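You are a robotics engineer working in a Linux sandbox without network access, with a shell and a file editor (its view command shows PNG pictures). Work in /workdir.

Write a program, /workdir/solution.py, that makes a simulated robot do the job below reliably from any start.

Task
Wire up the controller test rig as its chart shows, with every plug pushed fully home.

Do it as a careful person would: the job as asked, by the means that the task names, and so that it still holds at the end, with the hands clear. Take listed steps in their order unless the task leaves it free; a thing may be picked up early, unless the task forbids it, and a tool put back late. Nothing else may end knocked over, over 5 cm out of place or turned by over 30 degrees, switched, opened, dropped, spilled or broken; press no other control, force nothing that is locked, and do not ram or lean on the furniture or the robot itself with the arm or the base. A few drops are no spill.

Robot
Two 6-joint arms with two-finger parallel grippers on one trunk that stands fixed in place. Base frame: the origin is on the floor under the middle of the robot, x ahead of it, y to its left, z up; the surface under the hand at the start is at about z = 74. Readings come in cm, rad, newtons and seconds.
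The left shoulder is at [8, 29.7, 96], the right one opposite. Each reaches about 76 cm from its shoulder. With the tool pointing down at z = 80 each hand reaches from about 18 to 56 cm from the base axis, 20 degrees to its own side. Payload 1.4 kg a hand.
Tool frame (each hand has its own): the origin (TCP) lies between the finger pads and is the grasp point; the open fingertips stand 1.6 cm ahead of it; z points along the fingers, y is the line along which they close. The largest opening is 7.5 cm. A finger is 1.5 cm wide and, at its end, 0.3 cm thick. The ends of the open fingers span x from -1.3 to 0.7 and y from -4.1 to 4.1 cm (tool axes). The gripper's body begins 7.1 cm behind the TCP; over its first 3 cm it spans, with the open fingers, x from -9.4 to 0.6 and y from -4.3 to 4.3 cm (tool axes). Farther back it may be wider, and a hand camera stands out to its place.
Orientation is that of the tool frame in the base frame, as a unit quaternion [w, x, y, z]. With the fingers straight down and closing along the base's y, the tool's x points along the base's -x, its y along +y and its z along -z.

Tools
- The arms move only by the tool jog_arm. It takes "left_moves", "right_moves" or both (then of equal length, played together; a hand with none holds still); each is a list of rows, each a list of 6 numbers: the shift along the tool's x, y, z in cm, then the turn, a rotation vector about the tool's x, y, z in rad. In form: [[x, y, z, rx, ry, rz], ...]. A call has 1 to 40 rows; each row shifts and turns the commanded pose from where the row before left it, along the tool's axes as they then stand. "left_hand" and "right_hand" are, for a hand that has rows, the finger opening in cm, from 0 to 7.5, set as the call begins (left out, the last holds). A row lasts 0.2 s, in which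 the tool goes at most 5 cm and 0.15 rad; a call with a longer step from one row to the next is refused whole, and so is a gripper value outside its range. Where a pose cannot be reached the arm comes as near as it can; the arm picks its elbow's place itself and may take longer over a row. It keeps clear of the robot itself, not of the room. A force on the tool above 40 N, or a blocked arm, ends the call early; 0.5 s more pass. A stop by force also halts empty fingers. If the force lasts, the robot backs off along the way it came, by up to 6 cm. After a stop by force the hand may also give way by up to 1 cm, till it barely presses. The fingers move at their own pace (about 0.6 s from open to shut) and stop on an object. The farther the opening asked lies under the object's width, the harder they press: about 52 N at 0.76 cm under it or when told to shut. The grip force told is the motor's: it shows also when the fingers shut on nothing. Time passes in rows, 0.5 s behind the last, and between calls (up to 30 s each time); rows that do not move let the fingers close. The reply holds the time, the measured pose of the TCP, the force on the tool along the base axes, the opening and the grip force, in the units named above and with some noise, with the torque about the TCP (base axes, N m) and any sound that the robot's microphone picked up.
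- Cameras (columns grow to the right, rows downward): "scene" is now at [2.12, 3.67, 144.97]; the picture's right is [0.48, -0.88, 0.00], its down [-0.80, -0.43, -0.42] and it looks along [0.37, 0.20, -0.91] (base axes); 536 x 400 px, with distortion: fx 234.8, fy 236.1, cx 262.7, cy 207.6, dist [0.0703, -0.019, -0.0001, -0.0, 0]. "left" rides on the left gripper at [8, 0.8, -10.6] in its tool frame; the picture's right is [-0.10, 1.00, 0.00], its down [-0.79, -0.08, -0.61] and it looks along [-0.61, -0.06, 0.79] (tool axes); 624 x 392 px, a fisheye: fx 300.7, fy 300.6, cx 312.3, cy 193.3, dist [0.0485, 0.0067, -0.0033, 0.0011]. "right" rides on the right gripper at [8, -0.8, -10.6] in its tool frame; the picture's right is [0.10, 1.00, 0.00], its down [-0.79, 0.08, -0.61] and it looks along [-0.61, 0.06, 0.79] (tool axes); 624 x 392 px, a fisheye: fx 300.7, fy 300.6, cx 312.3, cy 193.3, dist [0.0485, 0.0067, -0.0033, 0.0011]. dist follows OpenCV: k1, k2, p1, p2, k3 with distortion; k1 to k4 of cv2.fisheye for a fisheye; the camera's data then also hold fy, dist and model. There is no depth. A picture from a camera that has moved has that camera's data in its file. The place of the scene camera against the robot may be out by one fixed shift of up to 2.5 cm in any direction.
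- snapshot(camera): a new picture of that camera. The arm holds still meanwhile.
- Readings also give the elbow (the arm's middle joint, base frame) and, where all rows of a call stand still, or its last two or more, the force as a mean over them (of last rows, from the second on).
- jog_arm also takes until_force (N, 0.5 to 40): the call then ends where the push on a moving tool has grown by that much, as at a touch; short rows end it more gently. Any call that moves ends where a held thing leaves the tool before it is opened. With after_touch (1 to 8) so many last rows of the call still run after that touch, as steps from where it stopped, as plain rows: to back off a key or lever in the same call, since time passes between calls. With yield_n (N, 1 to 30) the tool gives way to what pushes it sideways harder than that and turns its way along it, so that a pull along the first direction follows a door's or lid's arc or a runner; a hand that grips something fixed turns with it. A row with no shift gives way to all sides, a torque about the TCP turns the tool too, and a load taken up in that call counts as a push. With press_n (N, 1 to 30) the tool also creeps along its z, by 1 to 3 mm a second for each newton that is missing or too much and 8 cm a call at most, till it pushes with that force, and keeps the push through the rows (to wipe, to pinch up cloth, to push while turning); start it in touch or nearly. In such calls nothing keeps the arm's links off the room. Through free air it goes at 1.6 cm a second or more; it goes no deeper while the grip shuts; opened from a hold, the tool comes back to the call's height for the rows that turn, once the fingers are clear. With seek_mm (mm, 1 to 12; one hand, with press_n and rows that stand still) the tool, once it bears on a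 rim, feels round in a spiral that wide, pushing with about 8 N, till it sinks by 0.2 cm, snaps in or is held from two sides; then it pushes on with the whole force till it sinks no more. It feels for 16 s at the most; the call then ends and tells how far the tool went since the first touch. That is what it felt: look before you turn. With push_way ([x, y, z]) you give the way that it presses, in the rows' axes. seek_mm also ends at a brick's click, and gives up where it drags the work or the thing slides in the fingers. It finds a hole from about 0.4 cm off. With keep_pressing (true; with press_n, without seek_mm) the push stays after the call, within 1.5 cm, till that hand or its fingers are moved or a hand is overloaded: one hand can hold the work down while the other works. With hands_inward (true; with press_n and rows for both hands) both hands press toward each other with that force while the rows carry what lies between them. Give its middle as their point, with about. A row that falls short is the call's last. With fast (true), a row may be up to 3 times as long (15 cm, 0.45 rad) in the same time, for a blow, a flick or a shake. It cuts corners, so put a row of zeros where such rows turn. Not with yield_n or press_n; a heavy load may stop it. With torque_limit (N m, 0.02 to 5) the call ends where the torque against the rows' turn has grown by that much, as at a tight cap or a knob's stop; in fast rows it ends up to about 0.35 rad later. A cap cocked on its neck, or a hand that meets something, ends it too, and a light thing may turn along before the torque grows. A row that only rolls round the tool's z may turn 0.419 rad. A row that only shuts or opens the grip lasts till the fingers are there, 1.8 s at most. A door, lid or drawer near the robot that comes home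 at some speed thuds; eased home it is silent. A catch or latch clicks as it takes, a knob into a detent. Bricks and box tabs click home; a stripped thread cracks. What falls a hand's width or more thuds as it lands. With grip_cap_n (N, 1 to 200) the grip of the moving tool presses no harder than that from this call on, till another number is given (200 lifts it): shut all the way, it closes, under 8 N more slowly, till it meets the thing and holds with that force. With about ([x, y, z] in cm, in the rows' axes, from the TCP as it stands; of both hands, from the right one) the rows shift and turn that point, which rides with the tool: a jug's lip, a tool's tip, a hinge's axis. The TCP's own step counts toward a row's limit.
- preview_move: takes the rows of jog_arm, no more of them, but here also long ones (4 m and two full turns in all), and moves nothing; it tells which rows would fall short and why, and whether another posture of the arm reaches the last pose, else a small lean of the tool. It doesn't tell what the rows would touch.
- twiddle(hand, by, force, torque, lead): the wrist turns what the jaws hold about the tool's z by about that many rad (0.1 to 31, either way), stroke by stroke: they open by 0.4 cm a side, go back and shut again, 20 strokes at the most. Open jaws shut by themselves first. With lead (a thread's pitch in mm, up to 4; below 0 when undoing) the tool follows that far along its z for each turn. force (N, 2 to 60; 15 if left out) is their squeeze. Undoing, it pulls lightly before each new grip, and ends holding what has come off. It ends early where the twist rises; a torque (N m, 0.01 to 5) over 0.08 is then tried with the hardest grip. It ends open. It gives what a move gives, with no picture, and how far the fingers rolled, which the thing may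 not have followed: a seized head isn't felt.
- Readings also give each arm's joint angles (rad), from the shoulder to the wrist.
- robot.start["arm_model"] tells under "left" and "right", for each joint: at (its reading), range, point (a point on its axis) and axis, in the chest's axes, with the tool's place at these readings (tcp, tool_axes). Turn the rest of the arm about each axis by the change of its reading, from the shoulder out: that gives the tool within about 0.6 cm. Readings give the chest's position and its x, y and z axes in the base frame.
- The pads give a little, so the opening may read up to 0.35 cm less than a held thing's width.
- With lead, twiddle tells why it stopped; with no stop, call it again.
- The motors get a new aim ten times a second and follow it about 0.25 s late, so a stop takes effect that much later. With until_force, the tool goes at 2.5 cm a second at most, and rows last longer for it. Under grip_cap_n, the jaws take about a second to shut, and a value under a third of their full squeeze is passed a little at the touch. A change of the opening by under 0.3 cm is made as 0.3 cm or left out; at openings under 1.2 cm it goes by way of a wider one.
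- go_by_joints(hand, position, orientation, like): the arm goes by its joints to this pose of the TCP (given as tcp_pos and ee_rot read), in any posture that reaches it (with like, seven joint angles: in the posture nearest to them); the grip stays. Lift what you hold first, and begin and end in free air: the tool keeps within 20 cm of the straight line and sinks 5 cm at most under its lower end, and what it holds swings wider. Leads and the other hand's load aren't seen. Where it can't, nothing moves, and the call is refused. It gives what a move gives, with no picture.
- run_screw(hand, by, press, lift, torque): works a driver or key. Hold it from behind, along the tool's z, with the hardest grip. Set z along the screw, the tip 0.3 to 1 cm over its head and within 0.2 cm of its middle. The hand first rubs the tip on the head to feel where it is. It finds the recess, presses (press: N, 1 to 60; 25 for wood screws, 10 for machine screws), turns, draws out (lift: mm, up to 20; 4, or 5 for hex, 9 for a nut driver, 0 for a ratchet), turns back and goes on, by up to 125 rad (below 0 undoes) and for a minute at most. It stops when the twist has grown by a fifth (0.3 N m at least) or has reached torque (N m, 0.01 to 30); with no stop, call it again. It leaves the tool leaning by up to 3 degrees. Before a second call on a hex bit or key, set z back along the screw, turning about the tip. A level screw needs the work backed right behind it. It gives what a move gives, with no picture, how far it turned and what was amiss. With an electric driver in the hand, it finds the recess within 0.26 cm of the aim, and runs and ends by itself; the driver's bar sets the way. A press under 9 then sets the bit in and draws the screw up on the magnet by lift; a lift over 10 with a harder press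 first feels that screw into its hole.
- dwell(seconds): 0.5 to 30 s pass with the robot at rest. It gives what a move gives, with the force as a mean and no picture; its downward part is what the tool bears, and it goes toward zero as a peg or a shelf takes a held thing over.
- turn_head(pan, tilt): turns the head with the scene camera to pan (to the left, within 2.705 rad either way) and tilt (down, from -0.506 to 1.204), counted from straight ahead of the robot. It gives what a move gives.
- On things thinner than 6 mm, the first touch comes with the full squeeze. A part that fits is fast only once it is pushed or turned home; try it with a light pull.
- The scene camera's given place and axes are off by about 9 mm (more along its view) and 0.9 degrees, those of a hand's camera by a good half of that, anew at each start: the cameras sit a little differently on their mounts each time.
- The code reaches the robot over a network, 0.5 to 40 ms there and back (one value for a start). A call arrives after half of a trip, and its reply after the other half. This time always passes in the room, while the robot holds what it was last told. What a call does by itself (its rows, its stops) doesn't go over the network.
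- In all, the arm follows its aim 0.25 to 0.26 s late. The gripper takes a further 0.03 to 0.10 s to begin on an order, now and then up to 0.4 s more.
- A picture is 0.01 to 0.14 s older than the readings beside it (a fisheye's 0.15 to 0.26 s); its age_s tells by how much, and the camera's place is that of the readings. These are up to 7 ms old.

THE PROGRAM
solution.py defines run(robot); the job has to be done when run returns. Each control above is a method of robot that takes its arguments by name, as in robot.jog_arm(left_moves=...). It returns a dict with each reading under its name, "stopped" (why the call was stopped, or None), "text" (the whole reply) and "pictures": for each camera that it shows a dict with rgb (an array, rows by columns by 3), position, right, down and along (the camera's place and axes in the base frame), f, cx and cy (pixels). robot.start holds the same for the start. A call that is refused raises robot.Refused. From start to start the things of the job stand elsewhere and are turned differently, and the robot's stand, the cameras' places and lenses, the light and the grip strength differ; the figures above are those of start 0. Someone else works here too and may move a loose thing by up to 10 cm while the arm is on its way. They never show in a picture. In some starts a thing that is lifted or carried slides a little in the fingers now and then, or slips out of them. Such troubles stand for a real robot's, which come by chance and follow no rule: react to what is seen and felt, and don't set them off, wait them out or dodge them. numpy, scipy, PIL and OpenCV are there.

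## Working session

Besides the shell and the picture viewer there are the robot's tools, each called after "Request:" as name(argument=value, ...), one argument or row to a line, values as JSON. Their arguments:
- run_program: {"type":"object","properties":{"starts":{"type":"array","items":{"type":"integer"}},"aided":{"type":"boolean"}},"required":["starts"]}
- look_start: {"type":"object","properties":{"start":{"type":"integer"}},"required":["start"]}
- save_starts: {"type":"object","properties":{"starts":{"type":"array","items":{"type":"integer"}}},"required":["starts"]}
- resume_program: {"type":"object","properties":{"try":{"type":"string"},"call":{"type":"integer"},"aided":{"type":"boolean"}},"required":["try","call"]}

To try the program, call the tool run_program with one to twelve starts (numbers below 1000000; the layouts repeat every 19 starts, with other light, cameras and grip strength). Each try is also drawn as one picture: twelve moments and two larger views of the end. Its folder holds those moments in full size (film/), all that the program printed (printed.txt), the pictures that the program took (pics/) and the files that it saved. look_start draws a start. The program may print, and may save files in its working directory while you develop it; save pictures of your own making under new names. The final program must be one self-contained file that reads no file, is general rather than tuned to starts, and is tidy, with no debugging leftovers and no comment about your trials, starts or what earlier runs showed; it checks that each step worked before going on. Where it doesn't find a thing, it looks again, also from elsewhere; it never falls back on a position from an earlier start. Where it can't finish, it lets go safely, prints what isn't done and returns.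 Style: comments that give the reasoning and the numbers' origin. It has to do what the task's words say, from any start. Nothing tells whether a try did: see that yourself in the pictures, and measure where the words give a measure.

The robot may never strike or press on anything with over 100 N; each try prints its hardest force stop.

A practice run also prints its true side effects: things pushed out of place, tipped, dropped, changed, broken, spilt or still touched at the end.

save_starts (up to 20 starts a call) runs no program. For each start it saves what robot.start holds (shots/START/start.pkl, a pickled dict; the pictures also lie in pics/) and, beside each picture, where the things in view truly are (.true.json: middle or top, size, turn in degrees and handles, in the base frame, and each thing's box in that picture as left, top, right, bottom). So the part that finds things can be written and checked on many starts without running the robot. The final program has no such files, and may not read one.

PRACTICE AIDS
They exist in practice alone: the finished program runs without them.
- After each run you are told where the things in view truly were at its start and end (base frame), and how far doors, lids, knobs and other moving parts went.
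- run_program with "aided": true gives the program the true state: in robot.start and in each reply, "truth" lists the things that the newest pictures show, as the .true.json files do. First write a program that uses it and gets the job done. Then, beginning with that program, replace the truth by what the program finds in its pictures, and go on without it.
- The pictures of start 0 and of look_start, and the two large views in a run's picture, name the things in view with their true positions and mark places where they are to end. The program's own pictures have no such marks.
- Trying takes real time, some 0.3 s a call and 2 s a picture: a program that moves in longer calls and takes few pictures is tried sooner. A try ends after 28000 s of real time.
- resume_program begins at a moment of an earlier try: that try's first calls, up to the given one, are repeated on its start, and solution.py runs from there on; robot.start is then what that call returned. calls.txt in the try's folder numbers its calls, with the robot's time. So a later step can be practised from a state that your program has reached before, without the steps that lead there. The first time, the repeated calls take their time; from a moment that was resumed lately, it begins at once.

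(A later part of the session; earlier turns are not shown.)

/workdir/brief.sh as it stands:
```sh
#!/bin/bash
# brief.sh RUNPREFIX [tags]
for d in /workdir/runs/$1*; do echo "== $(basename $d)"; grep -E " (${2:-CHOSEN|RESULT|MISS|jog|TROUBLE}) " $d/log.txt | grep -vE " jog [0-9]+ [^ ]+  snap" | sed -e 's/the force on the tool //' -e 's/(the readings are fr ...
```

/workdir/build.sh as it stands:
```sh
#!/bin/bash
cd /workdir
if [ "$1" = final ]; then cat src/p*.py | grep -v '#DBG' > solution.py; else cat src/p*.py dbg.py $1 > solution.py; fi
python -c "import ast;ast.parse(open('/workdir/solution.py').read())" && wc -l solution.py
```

Request:
run_program(
  starts=[700816,636144,566413],
)

```text
start 700816: the program ran to its end; ended at 699 s after 471 calls; force stops 0; side effects: none; picture: runs/041_start700816/film.png
truly, at the start (base frame, cm): green lead middle [25.5, 30.7, 74.2]; green audio plug middle [35.4, 37.0, 74.5], turned -79.0 degrees; green audio plug middle [37.5, 28.1, 74.5], turned -83.0 degrees; yellow lead middle [26.3, 27.6, 74.3]; yellow slim data plug middle [36.4, 32.9, 74.5], turned -85.0 degrees; yellow wide data plug middle [37.7, 23.8, 74.5], turned -87.0 degrees; red lead middle [26.4, 10.6, 74.2]; red barrel plug middle [34.0, 19.6, 74.6], turned -64.0 degrees; red barrel plug middle [38.1, 11.4, 74.6], turned -64.0 degrees; blue lead middle [24.4, -4.3, 74.2]; blue video plug middle [34.1, 2.4, 74.6], turned -79.0 degrees; blue video plug middle [35.9, -6.7, 74.6], turned -79.0 degrees; door lever middle [8.9, 57.2, 102.1], turned to -0.0 degrees (shut 0.0, open 40.0); stick module carton middle [37.0, -23.6, 75.0], turned -90.0 degrees; battery carton middle [46.0, -23.6, 74.9], turned -90.0 degrees; spares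 box left side middle [29.0, -32.2, 74.1], turned to 0.0 degrees (shut 90.0, open 0.0)
truly, at the end (base frame, cm): green lead middle [36.4, 35.6, 75.6]; green audio plug middle [47.1, 43.0, 77.2], turned -89.0 degrees; green audio plug middle [47.1, 28.7, 77.2], turned -90.0 degrees; yellow lead middle [36.6, 28.2, 75.7]; yellow slim data plug middle [46.7, 36.7, 77.2], turned -90.0 degrees; yellow wide data plug middle [46.8, 19.5, 77.2], turned -91.0 degrees; red lead middle [36.2, 9.0, 75.6]; red barrel plug middle [46.9, 14.9, 77.2], turned -90.0 degrees; red barrel plug middle [46.9, 2.9, 77.2], turned -90.0 degrees; blue lead middle [36.5, 2.3, 75.6]; blue video plug middle [46.8, 10.3, 77.1], turned -89.0 degrees; blue video plug middle [46.8, -5.5, 77.2], turned -90.0 degrees; stick module carton middle [37.0, -23.6, 75.0], turned -90.0 degrees; battery carton middle [46.0, -23.6, 74.9], turned -90.0 degrees; door lever middle [8.9, 57.2, 102.1], turned to -0.0 degrees (shut 0.0, open 40.0); spares box left back ear middle [37.3, -32.2, 74.1], turned to 0.0 degrees (shut 90.0, open 0.0)
truly, parts that move: door lever turns from 0 (shut) to 40 (open) degrees: -0 at the start, -0 to -0 on the way, -0 at the end; spares box left side turns from 90 (shut) to 0 (open) degrees: 0 at the start, 0 to 0 on the way, 0 at the end; spares box left back ear turns from 90 (shut) to 0 (open) degrees: 0 at the start, 0 to 0 on the way, 0 at the end; spares box left front ear turns from 90 (shut) to 0 (open) degrees: -0 at the start, -0 to -0 on the way, -0 at the end; spares box left lid wing turns from 90 (shut) to 0 (open) degrees: 0 at the start, 0 to 0 on the way, 0 at the end
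All plugs are home.

start 636144: the program ran to its end; ended at 676 s after 467 calls; force stops 0; side effects: none; picture: runs/041_start636144/film.png
truly, at the start (base frame, cm): green lead middle [25.0, 31.9, 74.2]; green audio plug middle [36.9, 33.9, 74.5], turned -104.0 degrees; green audio plug middle [34.4, 23.8, 74.5], turned -107.0 degrees; yellow lead middle [26.7, 20.9, 74.3]; yellow slim data plug middle [35.7, 29.3, 74.5], turned -66.0 degrees; yellow wide data plug middle [38.2, 19.7, 74.5], turned -74.0 degrees; red lead middle [30.7, 9.1, 74.2]; red barrel plug middle [40.7, 15.4, 74.6], turned -80.0 degrees; red barrel plug middle [42.2, 6.4, 74.6], turned -80.0 degrees; blue lead middle [30.3, -2.0, 74.2]; blue video plug middle [41.9, 0.3, 74.6], turned -102.0 degrees; blue video plug middle [40.0, -8.7, 74.6], turned -102.0 degrees; spares box left side middle [29.0, -37.2, 74.1], turned to 0.0 degrees (shut 90.0, open 0.0); spares box left back ear middle [37.3, -37.2, 74.1], turned to 0.0 degrees (shut 90.0, open 0.0); stick module carton middle [37.0, -28.6, 75.0], turned -90.0 degrees; spares box left front ear middle [20.5, -37.2, 74.1], turned to -0.0 degrees (shut 90.0, open 0.0)
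truly, at the end (base frame, cm): green lead middle [36.4, 30.8, 75.6]; green audio plug middle [47.1, 38.0, 77.2], turned -90.0 degrees; green audio plug middle [47.1, 23.7, 77.2], turned -90.0 degrees; yellow lead middle [36.6, 23.0, 75.7]; yellow slim data plug middle [46.7, 31.7, 77.2], turned -89.0 degrees; yellow wide data plug middle [46.8, 14.4, 77.1], turned -89.0 degrees; red lead middle [36.2, 3.7, 75.6]; red barrel plug middle [46.9, 9.9, 77.2], turned -90.0 degrees; red barrel plug middle [46.9, -2.1, 77.2], turned -90.0 degrees; blue lead middle [36.5, -2.7, 75.5]; blue video plug middle [46.8, 5.3, 77.2], turned -90.0 degrees; blue video plug middle [46.8, -10.5, 77.2], turned -90.0 degrees; stick module carton middle [37.0, -28.6, 75.0], turned -90.0 degrees; battery carton middle [46.0, -28.6, 74.9], turned -90.0 degrees; door lever middle [8.9, 52.2, 102.1], turned to -0.0 degrees (shut 0.0, open 40.0); spares box left back ear middle [37.3, -37.2, 74.1], turned to 0.0 degrees (shut 90.0, open 0.0)
truly, parts that move: spares box left side turns from 90 (shut) to 0 (open) degrees: 0 at the start, 0 to 0 on the way, 0 at the end; spares box left back ear turns from 90 (shut) to 0 (open) degrees: 0 at the start, 0 to 0 on the way, 0 at the end; spares box left front ear turns from 90 (shut) to 0 (open) degrees: -0 at the start, -0 to -0 on the way, -0 at the end; door lever turns from 0 (shut) to 40 (open) degrees: -0 at the start, -0 to -0 on the way, -0 at the end; spares box left lid wing turns from 90 (shut) to 0 (open) degrees: 0 at the start, 0 to 0 on the way, 0 at the end
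All plugs are home.

start 566413: the program ran to its end; ended at 1111 s after 792 calls; force stops 0; side effects: none; picture: runs/041_start566413/film.png
truly, at the start (base frame, cm): green lead middle [31.5, 30.4, 74.2]; green audio plug middle [37.9, 40.6, 74.5], turned -54.0 degrees; green audio plug middle [43.2, 33.1, 74.5], turned -55.0 degrees; yellow lead middle [37.2, 18.3, 74.2]; yellow slim data plug middle [46.4, 25.5, 74.5], turned -76.0 degrees; yellow wide data plug middle [48.8, 16.6, 74.5], turned -75.0 degrees; red lead middle [31.1, 13.6, 74.4]; red barrel plug middle [39.7, 20.8, 74.6], turned -75.0 degrees; red barrel plug middle [43.3, 12.6, 74.6], turned -75.0 degrees; blue lead middle [34.8, -2.6, 74.2]; blue video plug middle [43.3, 5.5, 74.6], turned -69.0 degrees; blue video plug middle [46.6, -3.1, 74.6], turned -69.0 degrees; door lever middle [13.9, 62.2, 102.1], turned to -0.0 degrees (shut 0.0, open 40.0); stick module carton middle [42.0, -18.6, 75.0], turned -90.0 degrees; spares box left front ear middle [25.5, -27.2, 74.1], turned to -0.0 degrees (shut 90.0, open 0.0); spares box left side middle [34.0, -27.2, 74.1], turned to 0.0 degrees (shut 90.0, open 0.0)
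truly, at the end (base frame, cm): green lead middle [41.4, 40.9, 75.6]; green audio plug middle [52.1, 48.0, 77.2], turned -90.0 degrees; green audio plug middle [52.1, 33.7, 77.2], turned -90.0 degrees; yellow lead middle [41.6, 33.0, 75.6]; yellow slim data plug middle [51.7, 41.7, 77.2], turned -89.0 degrees; yellow wide data plug middle [51.8, 24.5, 77.2], turned -90.0 degrees; red lead middle [41.2, 13.6, 75.6]; red barrel plug middle [51.9, 19.9, 77.2], turned -90.0 degrees; red barrel plug middle [51.9, 7.9, 77.2], turned -90.0 degrees; blue lead middle [41.5, 7.5, 75.7]; blue video plug middle [51.8, 15.3, 77.2], turned -90.0 degrees; blue video plug middle [51.8, -0.5, 77.2], turned -90.0 degrees; stick module carton middle [42.0, -18.6, 75.0], turned -90.0 degrees; battery carton middle [51.0, -18.6, 74.9], turned -90.0 degrees; spares box left back ear middle [42.3, -27.2, 74.1], turned to 0.0 degrees (shut 90.0, open 0.0); spares box left side middle [34.0, -27.2, 74.1], turned to 0.0 degrees (shut 90.0, open 0.0)
truly, parts that move: door lever turns from 0 (shut) to 40 (open) degrees: -0 at the start, -0 to -0 on the way, -0 at the end; spares box left front ear turns from 90 (shut) to 0 (open) degrees: -0 at the start, -0 to -0 on the way, -0 at the end; spares box left side turns from 90 (shut) to 0 (open) degrees: 0 at the start, 0 to 0 on the way, 0 at the end; spares box left back ear turns from 90 (shut) to 0 (open) degrees: 0 at the start, 0 to 0 on the way, 0 at the end; spares box left lid wing turns from 90 (shut) to 0 (open) degrees: 0 at the start, 0 to 0 on the way, 0 at the end
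All plugs are home.
```

```bash
cd /workdir && ./brief.sh 041_start566413 "CHOSEN|TROUBLE|RESULT|SURVEY" | cut -c1-220 | head -100
```

```text
== 041_start566413
34 l #10 SURVEY 0 [21, 16] audio(-14.3,16.5,+35) audio(-8.9,9.0,+35) video(-8.5,-18.6,+20) barrel(-8.6,-11.6,+15) barrel(-12.2,-3.4,+15) wide(-3.0,-7.
34 l #10 CHOSEN audio HEADSET cost 6.5 room 3.00 False shed 0.0 40 1.9 0 False 
104 l #29 RESULT HEADSET snap 19 [ 0.01 -0.06  0.07] [-2.1  0.6  4.3]
111 l #31 SURVEY 0 [19, 16] video(-8.5,-18.6,+20) audio(-7.0,7.2,-30) barrel(-8.6,-11.6,+15) barrel(-12.2,-3.4,+15) wide(-3.0,-7.6,+16) slim(-5.3,1.3,
111 l #31 CHOSEN audio AUDIO cost 6.6 room 3.00 False shed 0.0 40 1.9 0 False 
172 l #48 RESULT AUDIO snap 19 [-0.06  0.02  0.06] [-8.1 -1.7  6.4]
179 l #50 SURVEY 0 [18, 15] barrel(-8.6,-11.6,+15) video(-8.5,-18.6,+20) barrel(-12.2,-3.4,+15) wide(-3.0,-7.6,+17) slim(-5.3,1.3,+16) video(-5.2,-27.
181 r #50 CHOSEN video IN cost 7.9 room 3.00 False shed 0.0 40 1.9 0 False 
243 r #69 RESULT IN snap 19 [ 0.02 -0.02  0.02] [-0.3  2.8  0.3]
251 l #71 SURVEY 0 [18, 15] video(-8.4,-18.6,+13) barrel(-8.6,-11.6,+15) barrel(-12.2,-3.4,+15) wide(-3.0,-7.5,+17) slim(-5.3,1.4,+16)
251 l #71 CHOSEN barrel 12 V cost 9.5 room 1.57 False shed 0.0 22 1.9 0 False [ -8.   -14.56  -0.46]
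289 l #83 SURVEY 0 [17, 16] barrel(-8.0,-14.5,+2) video(-8.4,-18.6,+12) barrel(-12.2,-3.4,+15) wide(-3.1,-7.6,+16) slim(-5.3,1.3,+15)
289 l #83 CHOSEN wide PAD 2 cost 9.5 room 3.00 False shed 0.0 22 1.9 0 False [-5.   -2.38 36.22]
334 l #97 SURVEY 0 [17, 15] barrel(-8.0,-14.5,+2) video(-8.4,-18.6,+13) barrel(-12.2,-3.4,+15) wide(-5.0,-2.5,+39) slim(-5.3,1.3,+16)
334 l #97 CHOSEN video VIDEO cost 5.1 room 2.35 False shed 0.0 40 1.9 0 False 
399 l #116 RESULT VIDEO snap 19 [-0.46  0.03  0.07] [-5.8  0.1  7.6]
406 l #118 SURVEY 0 [17, 14] barrel(-8.0,-14.5,+2) barrel(-12.2,-3.4,+15) wide(-5.0,-2.5,+39) slim(-5.3,1.3,+16)
406 l #118 CHOSEN barrel 12 V cost 4.9 room 2.59 False shed 0.0 40 2.2 0 False 
474 l #138 RESULT 12 V snap 19 [0.04 0.02 0.03] [-6.2  1.   2.5]
481 l #140 SURVEY 0 [17, 15] barrel(-11.9,-2.7,+37) wide(-5.0,-2.5,+38) slim(-5.3,1.3,+16)
481 l #140 CHOSEN barrel POWER cost 10.1 room 1.87 False shed 0.0 22 1.9 0 False [-11.   -3.4  38.4]
522 l #152 SURVEY 0 [14, 16] barrel(-11.2,-3.4,+38) slim(-5.3,1.1,+13) wide(-5.0,-2.5,+39)
522 l #152 CHOSEN barrel POWER cost 13.4 room 2.03 False shed 0.0 22 1.9 0 False [-11.    -3.4   41.91]
557 l #163 SURVEY 0 [17, 16] barrel(-11.1,-3.5,+41) wide(-5.0,-2.5,+39) slim(-5.3,1.1,+13)
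557 l #163 CHOSEN barrel POWER cost 16.8 room 1.90 False shed 0.0 22 1.9 0 False [-11.    -3.4   43.74]
595 l #174 SURVEY 0 [16, 14] wide(-5.0,-2.5,+39) barrel(-10.9,-3.6,+43) slim(-5.3,1.4,+16)
595 l #174 CHOSEN barrel POWER cost 14.1 room 1.53 False shed 0.0 40 1.9 0 False 
660 l #193 RESULT POWER snap 19 [0.01 0.01 0.02] [-4.3  0.3  1.8]
668 l #195 SURVEY 0 [15, 14] wide(-5.0,-2.5,+38) slim(-5.3,1.3,+16)
668 l #195 CHOSEN video VIDEO cost 25.7 room 2.61 False shed 0.0 32 1.9 0 False [-5.  -9.2 27.3]
720 l #212 SURVEY 1 [16, 14, 16, 18] slim(-5.3,1.2,+13) video(-5.0,-9.2,+27) wide(-5.0,-2.5,+38)
720 l #212 CHOSEN video VIDEO cost 22.0 room 3.00 False shed 0.0 22 1.9 0 False [-5.   -8.8  32.85]
753 l #223 SURVEY 0 [15, 15] video(-5.1,-8.8,+32) wide(-5.0,-2.5,+39) slim(-5.3,1.1,+12)
753 l #223 CHOSEN video VIDEO cost 25.0 room 3.00 False shed 0.0 40 1.9 0 False 
828 l #245 RESULT VIDEO snap 22 [ 0.09 -0.   -0.01] [-2.1  0.7 -1.6]
835 l #247 SURVEY 0 [14, 13] wide(-5.0,-2.5,+38) slim(-5.3,1.4,+16)
835 l #247 CHOSEN slim DATA cost 25.2 room -0.06 False shed 0.0 40 1.6 0 False 
902 l #267 RESULT DATA snap 19 [ 0.04 -0.07 -0.01] [-2.9 -0.5  0.9]
909 l #269 SURVEY 0 [14, 14] wide(-4.2,-3.4,-37)
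909 l #269 CHOSEN barrel POWER cost 24.3 room 2.64 False shed 0.0 32 1.9 0 False [-8.  -5.4 15.8]
958 l #285 SURVEY 1 [15, 13, 16, 16] barrel(-8.2,-5.1,+19) wide(-4.7,-3.3,-41)
958 l #285 CHOSEN wide PAD 2 cost 0.0 room 2.36 False shed 0.0 40 1.9 0 False 
1030 l #306 RESULT PAD 2 snap 25 [-0.01 -0.05 -0.02] [-1.1  0.   0.6]
1037 l #308 SURVEY 0 [14, 12] barrel(-8.2,-5.1,+19)
1037 l #308 CHOSEN barrel POWER cost 0.0 room 3.00 False shed 0.0 40 1.9 0 False 
1098 l #326 RESULT POWER snap 19 [-0.04  0.01  0.04] [-5.9  0.6  4.3]
1111 l #330 SURVEY 1 [13, 12, 14, 14] 
```

```bash
cd /workdir && diff -r src src_038 && echo same; cat src/p5_job.py
```

```text
same


# ---------------------------------------------------------------- handling one plug

class Errand:
    """One arm takes one plug, and pushes it into a socket or lays it down elsewhere."""

    def __init__(self, arm, move, grip):
        self.arm, self.plug, self.grip, self.kind = arm, move.plug, grip, move.plug.kind
        self.parks, self.goal = move.parks, move.goal
        if grip.reverse:
            # The wrist can't swing a reversed plug all the way round in one go.
            self.goal = pose(move.goal[:3, 3] - [1.5, 0, 0], heading(np.copysign(1.6, yaw_of(move.plug.pose))))
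        self.held = None            # the plug's pose in the tool frame
        self.picture = None         # the last picture of it there
        self.skew = 0.0             # the pitch (rad) at which it is offered to the socket

    def way_in(self):
        """Down to the plug. The hand comes in from the front, since the robot's stand overhangs the mat."""
        over = self.grip.tool(self.plug, 5.0)
        over[0, 3] = max(over[0, 3], min(over[0, 3] + 4, -11))
        high = nudged(over, [min(0, -7 - over[0, 3]), 0, 6, 0, 0, 0])
        return high, over, self.grip.tool(self.plug, 1.7), self.grip.tool(self.plug)

    def confirm(self):
        """From above the plug: is it still where it was seen? Someone may have moved it."""
        picture = self.arm.look()
        if not self.plug.socket:
            where, share = fit_lying(picture, self.kind, self.plug.pose, (12, 8, 5, 3, 2, 1.5))
            log(self.arm, 'confirm', picture.marks, round(share, 2), D(difference(where, self.plug.pose)))  #DBG
            shift = np.linalg.norm(where[:3, 3] - self.plug.pose[:3, 3])
            # With few landmarks in view, the picture's own place may be out by a centimetre.
            if share > .5 and shift > (.3 if picture.marks >= 5 else 1):
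                self.plug.pose = where
        self.refit(picture)

    def refit(self, picture):
        """Renew the plug's pose from a close picture, in which the fingers may hide part of it."""
        if self.plug.socket:
            where, share = fit_plugged(picture, self.kind, self.plug.socket)
        else:
            # Most plugs lie flat; one that rests on a cord is raised and tilted.
            for slack in ((.7, .3, .01, .03, .3), (.7, .6, .3, .2, .3)):
                where, share = fit_near(picture, self.kind, self.plug.pose, slack,
                                        self.arm.reading("finger_gap"), (12, 8, 5, 3, 2, 1.5))
                if share > .5:
                    break
        log(self.arm, 'refit', picture.marks, round(share, 2), D(difference(where, self.plug.pose)))  #DBG
        if share > .4 and abs(where[2, 3] - self.plug.pose[2, 3]) < .8:
            self.plug.pose = where
        elif not self.veiled(picture, self.plug.pose):
            raise Trouble("the plug is no longer where it was seen")

    def off_aim(self, above):
        """How far the fingers are from their place: along the plug, across it and upward."""
        corners = [place(tool, CORNER) for tool in (self.arm.tool(), self.grip.tool(self.plug, above))]
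        return (corners[0] - corners[1]) @ heading(yaw_of(self.plug.pose))

    def take(self):
        """Steer the open fingers down astride the plug, shut them and see how they hold it."""
        arm, width = self.arm, self.grip.width
        arm.move(*self.way_in()[:2], opening=self.grip.opening())
        self.confirm()
        play = (self.grip.opening() - width) / 2
        for above in (1.7, .8):
            for _ in range(4):
                arm.move(self.grip.tool(self.plug, above), pace=2.0, about=CORNER)
                self.refit(arm.look())
                along, across, _ = self.off_aim(above)
                log(arm, 'hover', above, self.off_aim(above))  #DBG
                if abs(across) < .35 * play and abs(along) < .15 * (1 + above):
                    break
        self.touch_down()
        gap = arm.grip(0)
        log(arm, 'gap', gap, width)  #DBG
        # The pads give by about 0.1 cm; a cord caught beside the plug would add 0.4.
        if not -.3 < gap - width < .12:
            raise Trouble("the fingers did not shut on the plug alone")
        # The jaws have centred the plug and lined it up; its place along them has stayed.
        picture = arm.look()
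        held = inverse(picture.tool) @ self.plug.pose
        middle = place(held, [-self.grip.back, 0, 0]) * [1, 0, 1]
        along, across = held[:3, 0] * [1, 0, 1], np.array([0, np.sign(held[1, 1]), 0])
        along /= np.linalg.norm(along)
        self.held = pose(middle + self.grip.back * along, np.c_[along, across, np.cross(along, across)])
        self.watch(picture)
        log(arm, 'held', place(inverse(self.held), CORNER))  #DBG

    def touch_down(self):
        """The plugs are 1 cm high, so the fingertips have to come within 2 mm of the mat."""
        arm = self.arm
        for _ in range(3):
            drop = np.clip(self.off_aim(0)[2] - .08, 0, 1.3)
            arm.send([nudged(arm.command, [0, 0, -drop, 0, 0, 0])], pace=.3)
            self.refit(arm.look())
            log(arm, 'down', self.off_aim(0), arm.reading('ft_force'))  #DBG
            # On the way down the joints' friction reads as up to 7 N. More is the mat, which
            # gives 5 N for each mm, and fingers that press on it would jam as they shut.
            pressing = arm.reading("ft_force")[2]
            if pressing > 9:
                arm.send([nudged(arm.command, [0, 0, (pressing - 3) / 50, 0, 0, 0])])
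            if pressing > 9 or self.off_aim(0)[2] < .18:
                break

    def check_hold(self):
        if self.arm.reading("finger_gap") < max(.1, self.grip.width - .45):
            self.held = None
            raise Trouble("the plug slipped out of the fingers")

    def watch(self, picture=None):
        """See how the plug sits in the fingers now; returns its pose in the rig frame."""
        kind = self.kind
        self.check_hold()
        picture = self.picture = picture or self.arm.look()
        u, v = picture.pixels((picture.tool @ self.held)[:3, 3]).astype(int)
        # Against the blue supply, a blue plug has no outline.
        if kind.colour == "blue" and fill_hulls(picture, [SUPPLY])[v - 10:v + 10, u - 15:u + 15].any():
            return picture.tool @ self.held

        def fit(held, reaches):
            # The jaws fix it sideways, but it can slide and pivot between them.
            return fit_near(picture, kind, picture.tool @ held, (.04, .2, .005, .1, .01), kind.width + .1, reaches)

        where, share = fit(self.held, (5, 3, 2, 1.5))
        if share < .6:
            guesses = [nudged(pose(axes=turn([0, pitch, 0])) @ self.held, [shift, 0, 0, 0, 0, 0])
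                       for pitch in (-.25, 0, .25) for shift in (-.5, 0, .5)]
            moved, better = max((fit(guess, (8, 5, 3, 2, 1.5)) for guess in guesses), key=lambda fit: fit[1])
            if better > max(.7, share + .15):
                where, share = moved, better
        if share < .4 and self.veiled(picture, picture.tool @ self.held):
            return picture.tool @ self.held
        if share < .3:
            raise Trouble("the plug can't be made out in the fingers")
        self.held = inverse(picture.tool) @ where
        log(self.arm, 'watch', picture.marks, round(share, 2), 'sh', where[:3, 3], 'rot', D(difference(where, pose()))[3:], 'c', place(inverse(self.held), CORNER))  #DBG
        return where

    def veiled(self, picture, where):
        """Whether another lead's cord lies on the plug, or hangs between it and the camera."""
        kind = self.kind
        x, y, z = np.meshgrid(np.linspace(-kind.length, kind.tip, 12), np.linspace(-.4, .4, 8) * kind.width,
                              kind.height / 2 + np.array([.15, .4]))
        points = place(where, np.stack([x, y, z], -1).reshape(8, -1, 3))
        shown = {colour: picture.sample(picture.leads[colour], points) > .6 for colour in COLOURS}
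        # The supply's own front is blue.
        shown["blue"] &= picture.sample(fill_hulls(picture, [SUPPLY]), points) == 0
        log(self.arm, 'snag', max(shown[colour].mean() for colour in COLOURS if colour != kind.colour))  #DBG
        return any(shown[colour].mean() > .12 for colour in COLOURS if colour != kind.colour)

    def holding(self, where):
        """The tool's pose that puts the plug at this pose, but for its skew about the tip."""
        tip = pose([self.kind.tip, 0, 0])
        return where @ tip @ pose(axes=turn([0, self.skew, 0])) @ inverse(self.held @ tip)

    def lift(self, height):
        """Raise the plug to a height, and forward from under the stand's edge."""
        start = self.arm.tool()
        rise = height - (start @ self.held)[2, 3]
        drawn = nudged(start, np.r_[-self.grip.shed * self.plug.pose[:2, 0], .2, 0, 0, 0])
        if self.grip.shed and self.arm.reaches(drawn):
            self.arm.move(nudged(start, [0, 0, .3, 0, 0, 0]), drawn, pace=1.0, rest=0)
            start = drawn
        ahead = np.clip(-11 - start[0, 3], 0, 4)
        self.arm.move(nudged(start, [0, 0, 1.5, 0, 0, 0]), nudged(start, [ahead, 0, rise, 0, 0, 0]), pace=1.5)
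        self.watch()

    def before(self, socket, gap, height=0.0):
        """The tool's pose that holds the plug's tip this far before a socket."""
        return self.holding(pose([-gap - self.kind.tip, SOCKETS[socket][0], height]))

    def tip(self):
        return place(self.held, [self.kind.tip, 0, 0])

    def tip_offset(self, where, socket):
        return place(where, [self.kind.tip, 0, 0]) - [0, SOCKETS[socket][0], 0]

    def insert(self, socket, height):
        """Carry the plug to its socket at this height and push it home."""
        arm = self.arm
        if not self.plug.socket:
            self.lift(height)
            self.check_grip(socket)
            arm.move(self.before(socket, 2.5, height), pace=2.5)
            self.watch()
        # The tip's height is seen least well, so the later tries aim higher and lower.
        for rise in (0, 0, .12, -.12):
            self.check_grip(socket)
            arm.move(self.before(socket, 1.3, rise), pace=1.0, about=self.tip())
            where = self.watch()
            # The fingers would pinch such a cord against the device.
            if self.veiled(self.picture, where):
                raise Trouble("another cord has caught on the plug")
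            for _ in range(3):
                arm.move(self.before(socket, .5, rise), pace=1.0, about=self.tip())
                if np.linalg.norm(self.tip_offset(self.watch(), socket)[1:] - [0, rise]) < .12:
                    break
            if self.push(socket, rise):
                return
            # Just moving back would twist a plug that is stuck part way out of the fingers.
            if (arm.tool() @ self.held)[0, 3] > -.6:
                self.pull(socket)
        raise Trouble(f"the plug did not go home in {socket}")

    def check_grip(self, socket):
        """A plug can pivot in the fingers. The hand follows as far as it has room; the socket does the rest."""
        for skew in np.radians([0, -2, -4, 4, -6, -8, 8]):
            self.skew = skew
            seated = self.before(socket, -self.kind.tip)
            # More upright, the wrist is too weak for the push; leant more, the camera meets the mat.
            if hand_fits(seated, self.kind.width) and 28 < np.degrees(np.arccos(-seated[2, 2])) < 50:
                return
        raise Trouble("the plug sits too badly in the fingers to be pushed home")

    def shove(self, shoulder, force, sway):
        """Push once, aiming the plug's shoulder round a small ellipse; returns why it was stopped."""
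        steps = [[.1, 1.5 * sway * np.sin(a), sway * np.cos(a)] for a in np.arange(8) * np.pi / 4] + [[.1, 0, 0]]
        # Beyond 22 N the wrist would count as blocked; a push that dips a little eases it.
        load = np.array([force, 0, -1.4 * max(0, force - 22)])
        return self.arm.send([self.arm.loaded(self.holding(pose(shoulder + step)), load, self.held[:3, 3])
                              for step in np.array(steps)], pace=.6)

    def push(self, socket, rise):
        """Push with a growing force till the plug snaps home; returns whether it did."""
        arm, y = self.arm, SOCKETS[socket][0]
        before = len(arm.sounds)
        arm.send(arm.settling(self.before(socket, .2, rise), self.tip()) + [arm.aim(self.before(socket, -.2, rise))])
        where = self.watch()
        trim, depths = np.array([0, 0, rise]), []
        for force, sway in PUSHES:
            offset = self.tip_offset(where, socket) - [0, 0, rise]
            if force < 4 and offset[0] > .35:
                continue
            # The rim may have turned the plug in the fingers.
            self.check_grip(socket)
            # On the device's face the tip sticks till the soft wrist is bent well toward the mouth.
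            trim = np.array([0, 0, rise]) - (offset[0] < .3) * np.clip(1.5 * offset * [0, 1, 1], -.4, .4)
            stopped = self.shove([where[0, 3], y, 0] + trim, force, sway)
            where = self.watch()
            log(arm, 'push', force, arm.sounds[before:], self.tip_offset(where, socket), 'trim', trim, arm.reading('ft_force'), stopped)  #DBG
            if "snap" in arm.sounds[before:]:
                # It snaps up to 0.2 cm before its shoulder meets the front; one more push seats it.
                self.shove([where[0, 3], y, 0], 16, .15)
                log(arm, 'seat', self.tip_offset(where, socket)[0] - self.kind.tip, arm.reading('ft_force'))  #DBG
                where = self.watch()
                break
            if stopped:
                break
            # In the mouth a tip sinks by about 0.08 cm with each step; on the face it stalls.
            depths.append(self.tip_offset(where, socket)[0])
            if force == 3 and depths[-1] < -.12 or force >= 16 and abs(depths[-1] - depths[-3]) < .04:
                # That shows how far it sticks out of the fingers, which the camera can't see.
                sight = where[:3, 3] - self.picture.pose[:3, 3]
                where = nudged(where, np.r_[-np.clip(depths[-1], -.5, .4) * sight / sight[0], 0, 0, 0])
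                self.held = inverse(self.picture.tool) @ where
                log(arm, 'SHORT', depths)  #DBG
                break
        # A little of the push stays, so that easing off doesn't pull the plug out again.
        rest = self.holding(pose([where[0, 3], y, 0] + trim))
        arm.send([arm.loaded(rest, np.array([1.5, 0, 0]), self.held[:3, 3])], pace=1.5)
        heard = arm.sounds[before:]
        log(arm, 'RESULT', socket, heard, force, where[:3, 3] - [0, y, 0], arm.reading('ft_force'))  #DBG
        return heard.rfind("snap") > heard.rfind("pop")

    def pull(self, socket):
        """Draw the plug out of a socket with a growing force."""
        arm = self.arm
        for force in (4, 8, 12, 16, 20, 24):
            goal = self.before(socket, .4 - self.kind.tip)
< truncated lines 271-349 >
...14], hand_axes(35)), close, opening=7.5)
                        front = arm.look()
                        arm.move(pose([-7, y, 14], hand_axes(40)), level, opening=0)
                        self.wiring = read_chart(arm.look(), front) if front.marks >= 5 else None
        if self.wiring is None:
            raise Trouble("the chart could not be read")

    def open_sockets(self, name):
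        return sorted((s for s in self.wiring if self.wiring[s] == name and s not in self.home),
                      key=lambda s: SOCKETS[s][0])

    def look_round(self, view):
        x, y, lean = view
        # The arm that worked last goes first, to make way.
        for arm in sorted(self.arms, key=lambda arm: arm.tool()[2, 3]):
            arm.perch(x, y * arm.sign, lean, opening=LOOKING)
        return [picture for picture in (arm.look() for arm in self.arms) if picture.marks >= 5]

    def check_sockets(self, pictures):
        """Renew which plugs are home; returns those that hang in their socket only part way."""
        loose = []
        for socket, name in self.wiring.items():
            fits = [(*fit_plugged(p, KINDS[name], socket), p) for p in pictures]
            where, share, _ = max(fits, key=lambda fit: fit[1] - .01 * abs(fit[2].pose[1, 3] - fit[0][1, 3]))
            log(self.arms[0], 'check', socket, round(share, 2), where[:3, 3] - [0, SOCKETS[socket][0], 0])  #DBG
            # A plug that has not snapped in stands 0.3 cm or more proud.
            if share > .55 and where[0, 3] > -.2:
                self.home.add(socket)
            elif share > .55:
                self.home.discard(socket)
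                loose.append(Plug(name, where, pictures, socket))
            elif share < .3:
                self.home.discard(socket)
        return loose

    def survey(self, thorough):
        """The plugs that are not home yet, looked for from more places until none is missing.

        A thorough survey goes on at least to the view that shows the sockets.
        """
        found, loose = [], []
        self.pictures = []
        for view in VIEWS:
            pictures = self.look_round(view)
            self.pictures += pictures
            if view is VIEWS[1] and pictures:
                loose = self.check_sockets(pictures)
            for picture, colour in itertools.product(pictures, COLOURS):
                names = [name for name, kind in KINDS.items() if kind.colour == colour and self.open_sockets(name)]
                for share, name, where in find_plugs(picture, names) if names else ():
                    # The camera that is more nearly over a plug sees it better.
                    share -= .01 * abs(where[1, 3] - picture.pose[1, 3])
                    if where[0, 3] < -.5:
                        found.append((share, Plug(name, where, pictures)))
            plugs = list(loose)
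            for _, plug in sorted(found, key=lambda fit: -fit[0]):
                wanted = len(self.open_sockets(plug.name)) - sum(other.name == plug.name for other in plugs)
                if wanted > 0 and all(axis_gap(plug.pose, other.pose) > .8 for other in plugs):
                    plugs.append(plug)
            if len(plugs) + len(self.home) == len(self.wiring) and (view is not VIEWS[0] or plugs and not thorough):
                break
        log(self.arms[0], 'SURVEY', VIEWS.index(view), [p.marks for p in self.pictures], ' '.join('%s(%.1f,%.1f,%+.0f)' % (p.name, *p.pose[:2, 3], np.degrees(yaw_of(p.pose))) for p in plugs))  #DBG
        return plugs

    def leads(self, plugs):
        """Give each plug its socket, and model the leads. Two like ends are not crossed."""
        for name in KINDS:
            alike = sorted((p for p in plugs if p.name == name and not p.socket), key=lambda p: p.pose[1, 3])
            free = [s for s in self.open_sockets(name) if s not in (p.socket for p in plugs)]
            if len(alike) < len(free):
                free.sort(key=lambda s: min([abs(SOCKETS[s][0] - p.pose[1, 3]) for p in alike], default=0))
            for plug, socket in zip(alike, free):
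                plug.goal = socket
        leads = []
        for colour in COLOURS:
            sockets = [s for s in SOCKETS if s in self.wiring and KINDS[self.wiring[s]].colour == colour]
            ends = [next((plug for plug in plugs if plug.goal == s), None) for s in sockets]
            left, right = (plug.pose if plug else seat(s) for plug, s in zip(ends, sockets))
            leads.append(Lead(chain_between(left, right), ends))
        return tuple(leads)

    def grips(self, plug):
        """The ways to take a plug, as (cost, grip, whether it can go into its socket so)."""
        kind, cords = plug.kind, cords_near(plug)
        grips = [Grip(kind, lean, back) for lean in (40, 36, 32) for back in (1.9, 2.2, 1.6)]
        if not plug.socket:
            grips += [Grip(kind, lean, back) for lean in (22, 8, -15) for back in (1.9, 1.3, 2.6, .7)]
            grips += [Grip(kind, lean, .9, reverse=True) for lean in (22, 8, -15)]
            grips += [Grip(kind, lean, 1.9, tilt) for lean in (40, 22, 8) for tilt in (7, 14) if plug.pose[1, 3] > 22]
        for grip in grips:
            grip.measure(plug, cords)
            tool = grip.tool(plug)
            turned = abs(np.arctan2(-tool[0, 1], tool[1, 1]))
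            if not hand_fits(tool, grip.opening()) or turned > (1.1 if grip.lean > 30 else 1.9):
                continue
            cost = min(15, 12 * np.exp(.8 - 4 * grip.room)) + .6 * abs(grip.back - 1.9) + 4 * grip.straddles
            cost += (grip.tilt / 8) ** 2
            cost += sum(1 + 4 * (abs(grip.back - other.back) < .4 and abs(grip.lean - other.lean) < 10)
                        for name, spot, other in self.setbacks
                        if name == plug.name and np.linalg.norm(spot - plug.pose[:3, 3]) < 2)
            yield cost + abs(grip.lean - 22) / 25 + grip.reverse, grip, False
            # The grip may land 0.25 cm nearer to the shoulder than planned; twice that margin is better.
            fits, easily = (hand_fits(grip.carried(plug, seat(plug.goal) @ pose([margin, 0, 0])), kind.width + 1.2)
                            for margin in (.25, .5))
            if grip.lean > 30 and fits:
                cost += (40 - grip.lean) / 10 + 10 * grip.straddles + 2 * (grip.shed > 0) + .5 * (not easily)
                yield cost, grip, True

    def choose(self, plugs):
        """The best next errand and its move.

        A plug goes into its socket. If that is risky, one may be laid elsewhere first;
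        and if that is risky too, a plug whose cord hangs over a waiting one may come out again.
        """
        grips = functools.cache(lambda plug: list(self.grips(plug)))

        def offers(move, leads, risk):
            risk += move.among(leads)[0] + move.sequel(leads)
            # A cord that runs between the fingers goes along, and kinks from about 3 cm on.
            drag = 2 * max(0, abs(move.goal[1, 3] - move.plug.pose[1, 3]) - 3)
            return [(risk + cost + drag * grip.straddles, move, grip)
                    for cost, grip, fits in grips(move.plug) if fits != move.parks]

        def asides(plug, leads, risk):
            # Each time makes the next one dearer, so that a hard step isn't put off for ever.
            risk += len(self.laid_aside) + 2 * self.laid_aside.count(plug.goal)
            return [offer for cost, move in self.parkings(plug, leads) for offer in offers(move, leads, risk + cost)]

        leads = self.leads(plugs)
        # A plug that came out to make room goes back in after the others.
        options = [offer for lead in leads for move in lead.insertions
                   for offer in offers(move, leads, 15 * (move.plug.goal in self.pulled and len(plugs) > 1))]
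        log(self.arms[0], 'order', ' '.join('%s:%.1f+%.1f+%.1f%s' % (m.plug.goal, *m.among(leads), m.sequel(leads), ''.join(c[0] for c in m.plug.lies_on)) for lead in leads for m in lead.insertions))  #DBG
        choice = self.first_in_reach(options, 4)
        if choice is None:
            options += [offer for plug in plugs if not plug.socket for offer in asides(plug, leads, 4)]
            choice = self.first_in_reach(options, 12)
        if choice is None:
            for socket in self.home - self.pulled:
                if any(abs(plug.at(1.5)[1] - SOCKETS[socket][0]) < 6 for plug in plugs):
                    seated = Plug(self.wiring[socket], seat(socket), plugs[0].pictures, socket)
                    options += asides(seated, self.leads(plugs + [seated]), 10)
            choice = self.first_in_reach(options, np.inf)
        draw_top(self, plugs, leads, choice)  #DBG
        return choice

    def first_in_reach(self, options, limit):
        """The cheapest of these (cost, move, grip) that an arm can do, if it costs less than limit."""
        errands = []
        for cost, move, grip in (option for option in options if option[0] < limit):
            for arm in self.arms:
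                # Across the robot's middle an arm stretches, and its wrist runs out of travel.
                across = arm.sign * (arm.frame[1, 3] - (move.plug.pose[1, 3] + move.goal[1, 3]) / 2)
                errands.append((cost + .3 * max(0, across), Errand(arm, move, grip), move))
        for cost, errand, move in sorted(errands, key=lambda entry: entry[0]):
            arm, way, end = errand.arm, errand.way_in(), errand.grip.carried(errand.plug, errand.goal)
            if hand_fits(end, errand.grip.width + 1.2) and all(map(arm.allows, (*way, end))):
                self.make_way(arm)
                if arm.reaches(*way):
                    log(arm, 'CHOSEN', move.plug.name, move.plug.goal, 'cost %.1f room %.2f %s shed %.1f' % (cost, errand.grip.room, errand.grip.straddles, errand.grip.shed), errand.grip.lean, errand.grip.back, errand.grip.tilt, errand.grip.reverse, np.r_[move.goal[:2, 3], np.degrees(yaw_of(move.goal))] if move.parks else '')  #DBG
                    return errand, move
        return None

    def parkings(self, plug, leads):
        """The best few ways to lay a plug elsewhere, clear of all cords now and later: (cost, move)."""
        lead = next(lead for lead in leads if plug in lead.ends)
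        span = 12 if plug.socket else 6
        taken = np.zeros(TOP_X.shape, bool)
        for picture in self.pictures[:2]:
            near = abs(TOP_Y - picture.pose[1, 3]) < 20
            for colour in set(COLOURS) - {plug.kind.colour}:
                taken |= near & (picture.sample(picture.leads[colour], ABOVE) > .5)
        free = cv2.distanceTransform((~taken).astype(np.uint8), cv2.DIST_L2, 3) / TOP_RES
        lane, here = SOCKETS[plug.goal][0], flat(plug.pose[:3, 3])
        later = [other.line for other in self.leads([])]
        ranked = []
        for y in np.arange(max(-30, min(lane, here.imag) - span), min(27, max(lane, here.imag) + span), .8):
            for x in (-5, -8, -11):
                move = Move(lead, lead.ends.index(plug), complex(x, y))
                line = move.sweep[-1]
                rows, columns = (np.array([-line[:5].real, 40 - line[:5].imag]) * TOP_RES).astype(int)
                clear = free[rows, columns].min()
                cost = 4 * max(0, plug.kind.width / 2 + 1.6 - clear) + .05 * (abs(y - lane) + abs(line[0] - here))
                cords = [covered(plug.kind, line, cord) for other, cord in zip(leads, later) if other is not lead]
                ranked.append((cost + move.among(leads)[0] + .6 * sum(cords), cost, move))
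        return [entry[1:] for entry in sorted(ranked, key=lambda entry: entry[0])[:8]]

    def make_way(self, arm):
        """Send the other arm to its own side."""
        other = self.arms[self.arms[0] is arm]
        y = 22 if other.side == "left" else -40
        if abs(other.tool()[1, 3] - y) > 3:
            other.perch(-14, y, 8, rest=0)

    def carry_height(self, start, end):
        """As low as may be, so that a plug that slips has little way to fall; but over plugged cords."""
        low, high = min(start, end) - 2, max(start, end) + 2
        return 1.7 if any(low < SOCKETS[socket][0] < high for socket in self.home) else 0.0

    def do(self, errand, move):
        """Carry out an errand; returns whether all went as planned."""
        arm, plug = errand.arm, errand.plug
        setback = (plug.name, plug.pose[:3, 3], errand.grip)
        height = self.carry_height(plug.pose[1, 3], move.goal[1, 3])
        arm.sounds = ""
        try:
            errand.take()
            if move.parks:
                self.laid_aside.append(plug.goal)
                if plug.socket:
                    self.home.discard(plug.socket)
                    self.pulled.add(plug.socket)
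                    errand.pull(plug.socket)
                errand.lift(height)
                errand.lay(errand.goal, height)
            else:
                errand.insert(plug.goal, height)
                self.home.add(plug.goal)
        except Trouble as trouble:
            print(f"{plug.kind.colour} lead: {trouble}")
            log(arm, 'TROUBLE', trouble)  #DBG
            self.setbacks.append(setback)
            if errand.held is not None:
                where = arm.tool() @ errand.held
                with contextlib.suppress(Trouble):
                    errand.lay(pose([min(where[0, 3], -6), where[1, 3], 0], heading(yaw_of(where))), where[2, 3])
        finally:
            errand.let_go()
        # A plug that is pulled out of its socket pops.
        return "pop" not in arm.sounds and not any(entry is setback for entry in self.setbacks)

    def find_rig(self):
        """Each arm finds the rig for itself, from up to three places."""
        for arm in self.arms:
            # Leant forward, a hand's camera sees the whole bench past its fingers.
            arm.send([pose([32, 28 * arm.sign, 97], hand_axes(20))], rest=0)
        for arm, other, sides in zip(self.arms, self.arms[::-1], ((22, 30, 12), (-6, 2, -16))):
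            arm.find_rig([([34, y, 93], 35) for y in sides])
            self.make_way(other)

    def wire(self):
        """Look, do the best errand and look again, till the pictures show all plugs home."""
        thorough = False
        # One errand for each of the eight plugs; the rest leave room for laying aside and for mishaps.
        for _ in range(30):
            choice = self.choose(self.survey(thorough))
            if len(self.home) == len(self.wiring) or (thorough and choice is None):
                break
            thorough = choice is None or not self.do(*choice)
        missing = [socket for socket in self.wiring if socket not in self.home]
        if missing:
            raise Trouble("no plug is home in " + ", ".join(missing))


def run(robot):
    job = Job(robot)
    try:
        job.find_rig()
        job.read_wiring()
        job.wire()
        print("All plugs are home.")
    except (Trouble, robot.Refused) as trouble:
        print(f"Not done: {trouble}.")
```

```bash
cd /workdir && ./build.sh final && md5sum solution.py final_040.py && wc -l solution.py && grep -n "DBG\|open(\|import " solution.py && python chk.py
```

```text
1767 solution.py
be9b23df4c90cc7ac78e7f52b73313d9  solution.py
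be9b23df4c90cc7ac78e7f52b73313d9  final_040.py
1767 solution.py
13:import contextlib
14:import copy
15:import functools
16:import itertools
18:import cv2
19:import numpy as np
20:from scipy.ndimage import gaussian_filter1d, map_coordinates
21:from scipy.optimize import least_squares
22:from scipy.spatial import ConvexHull
23:from scipy.spatial.transform import Rotation
no docstring: ['run', '__init__', '__init__', '__init__', '__init__', '__init__']
```

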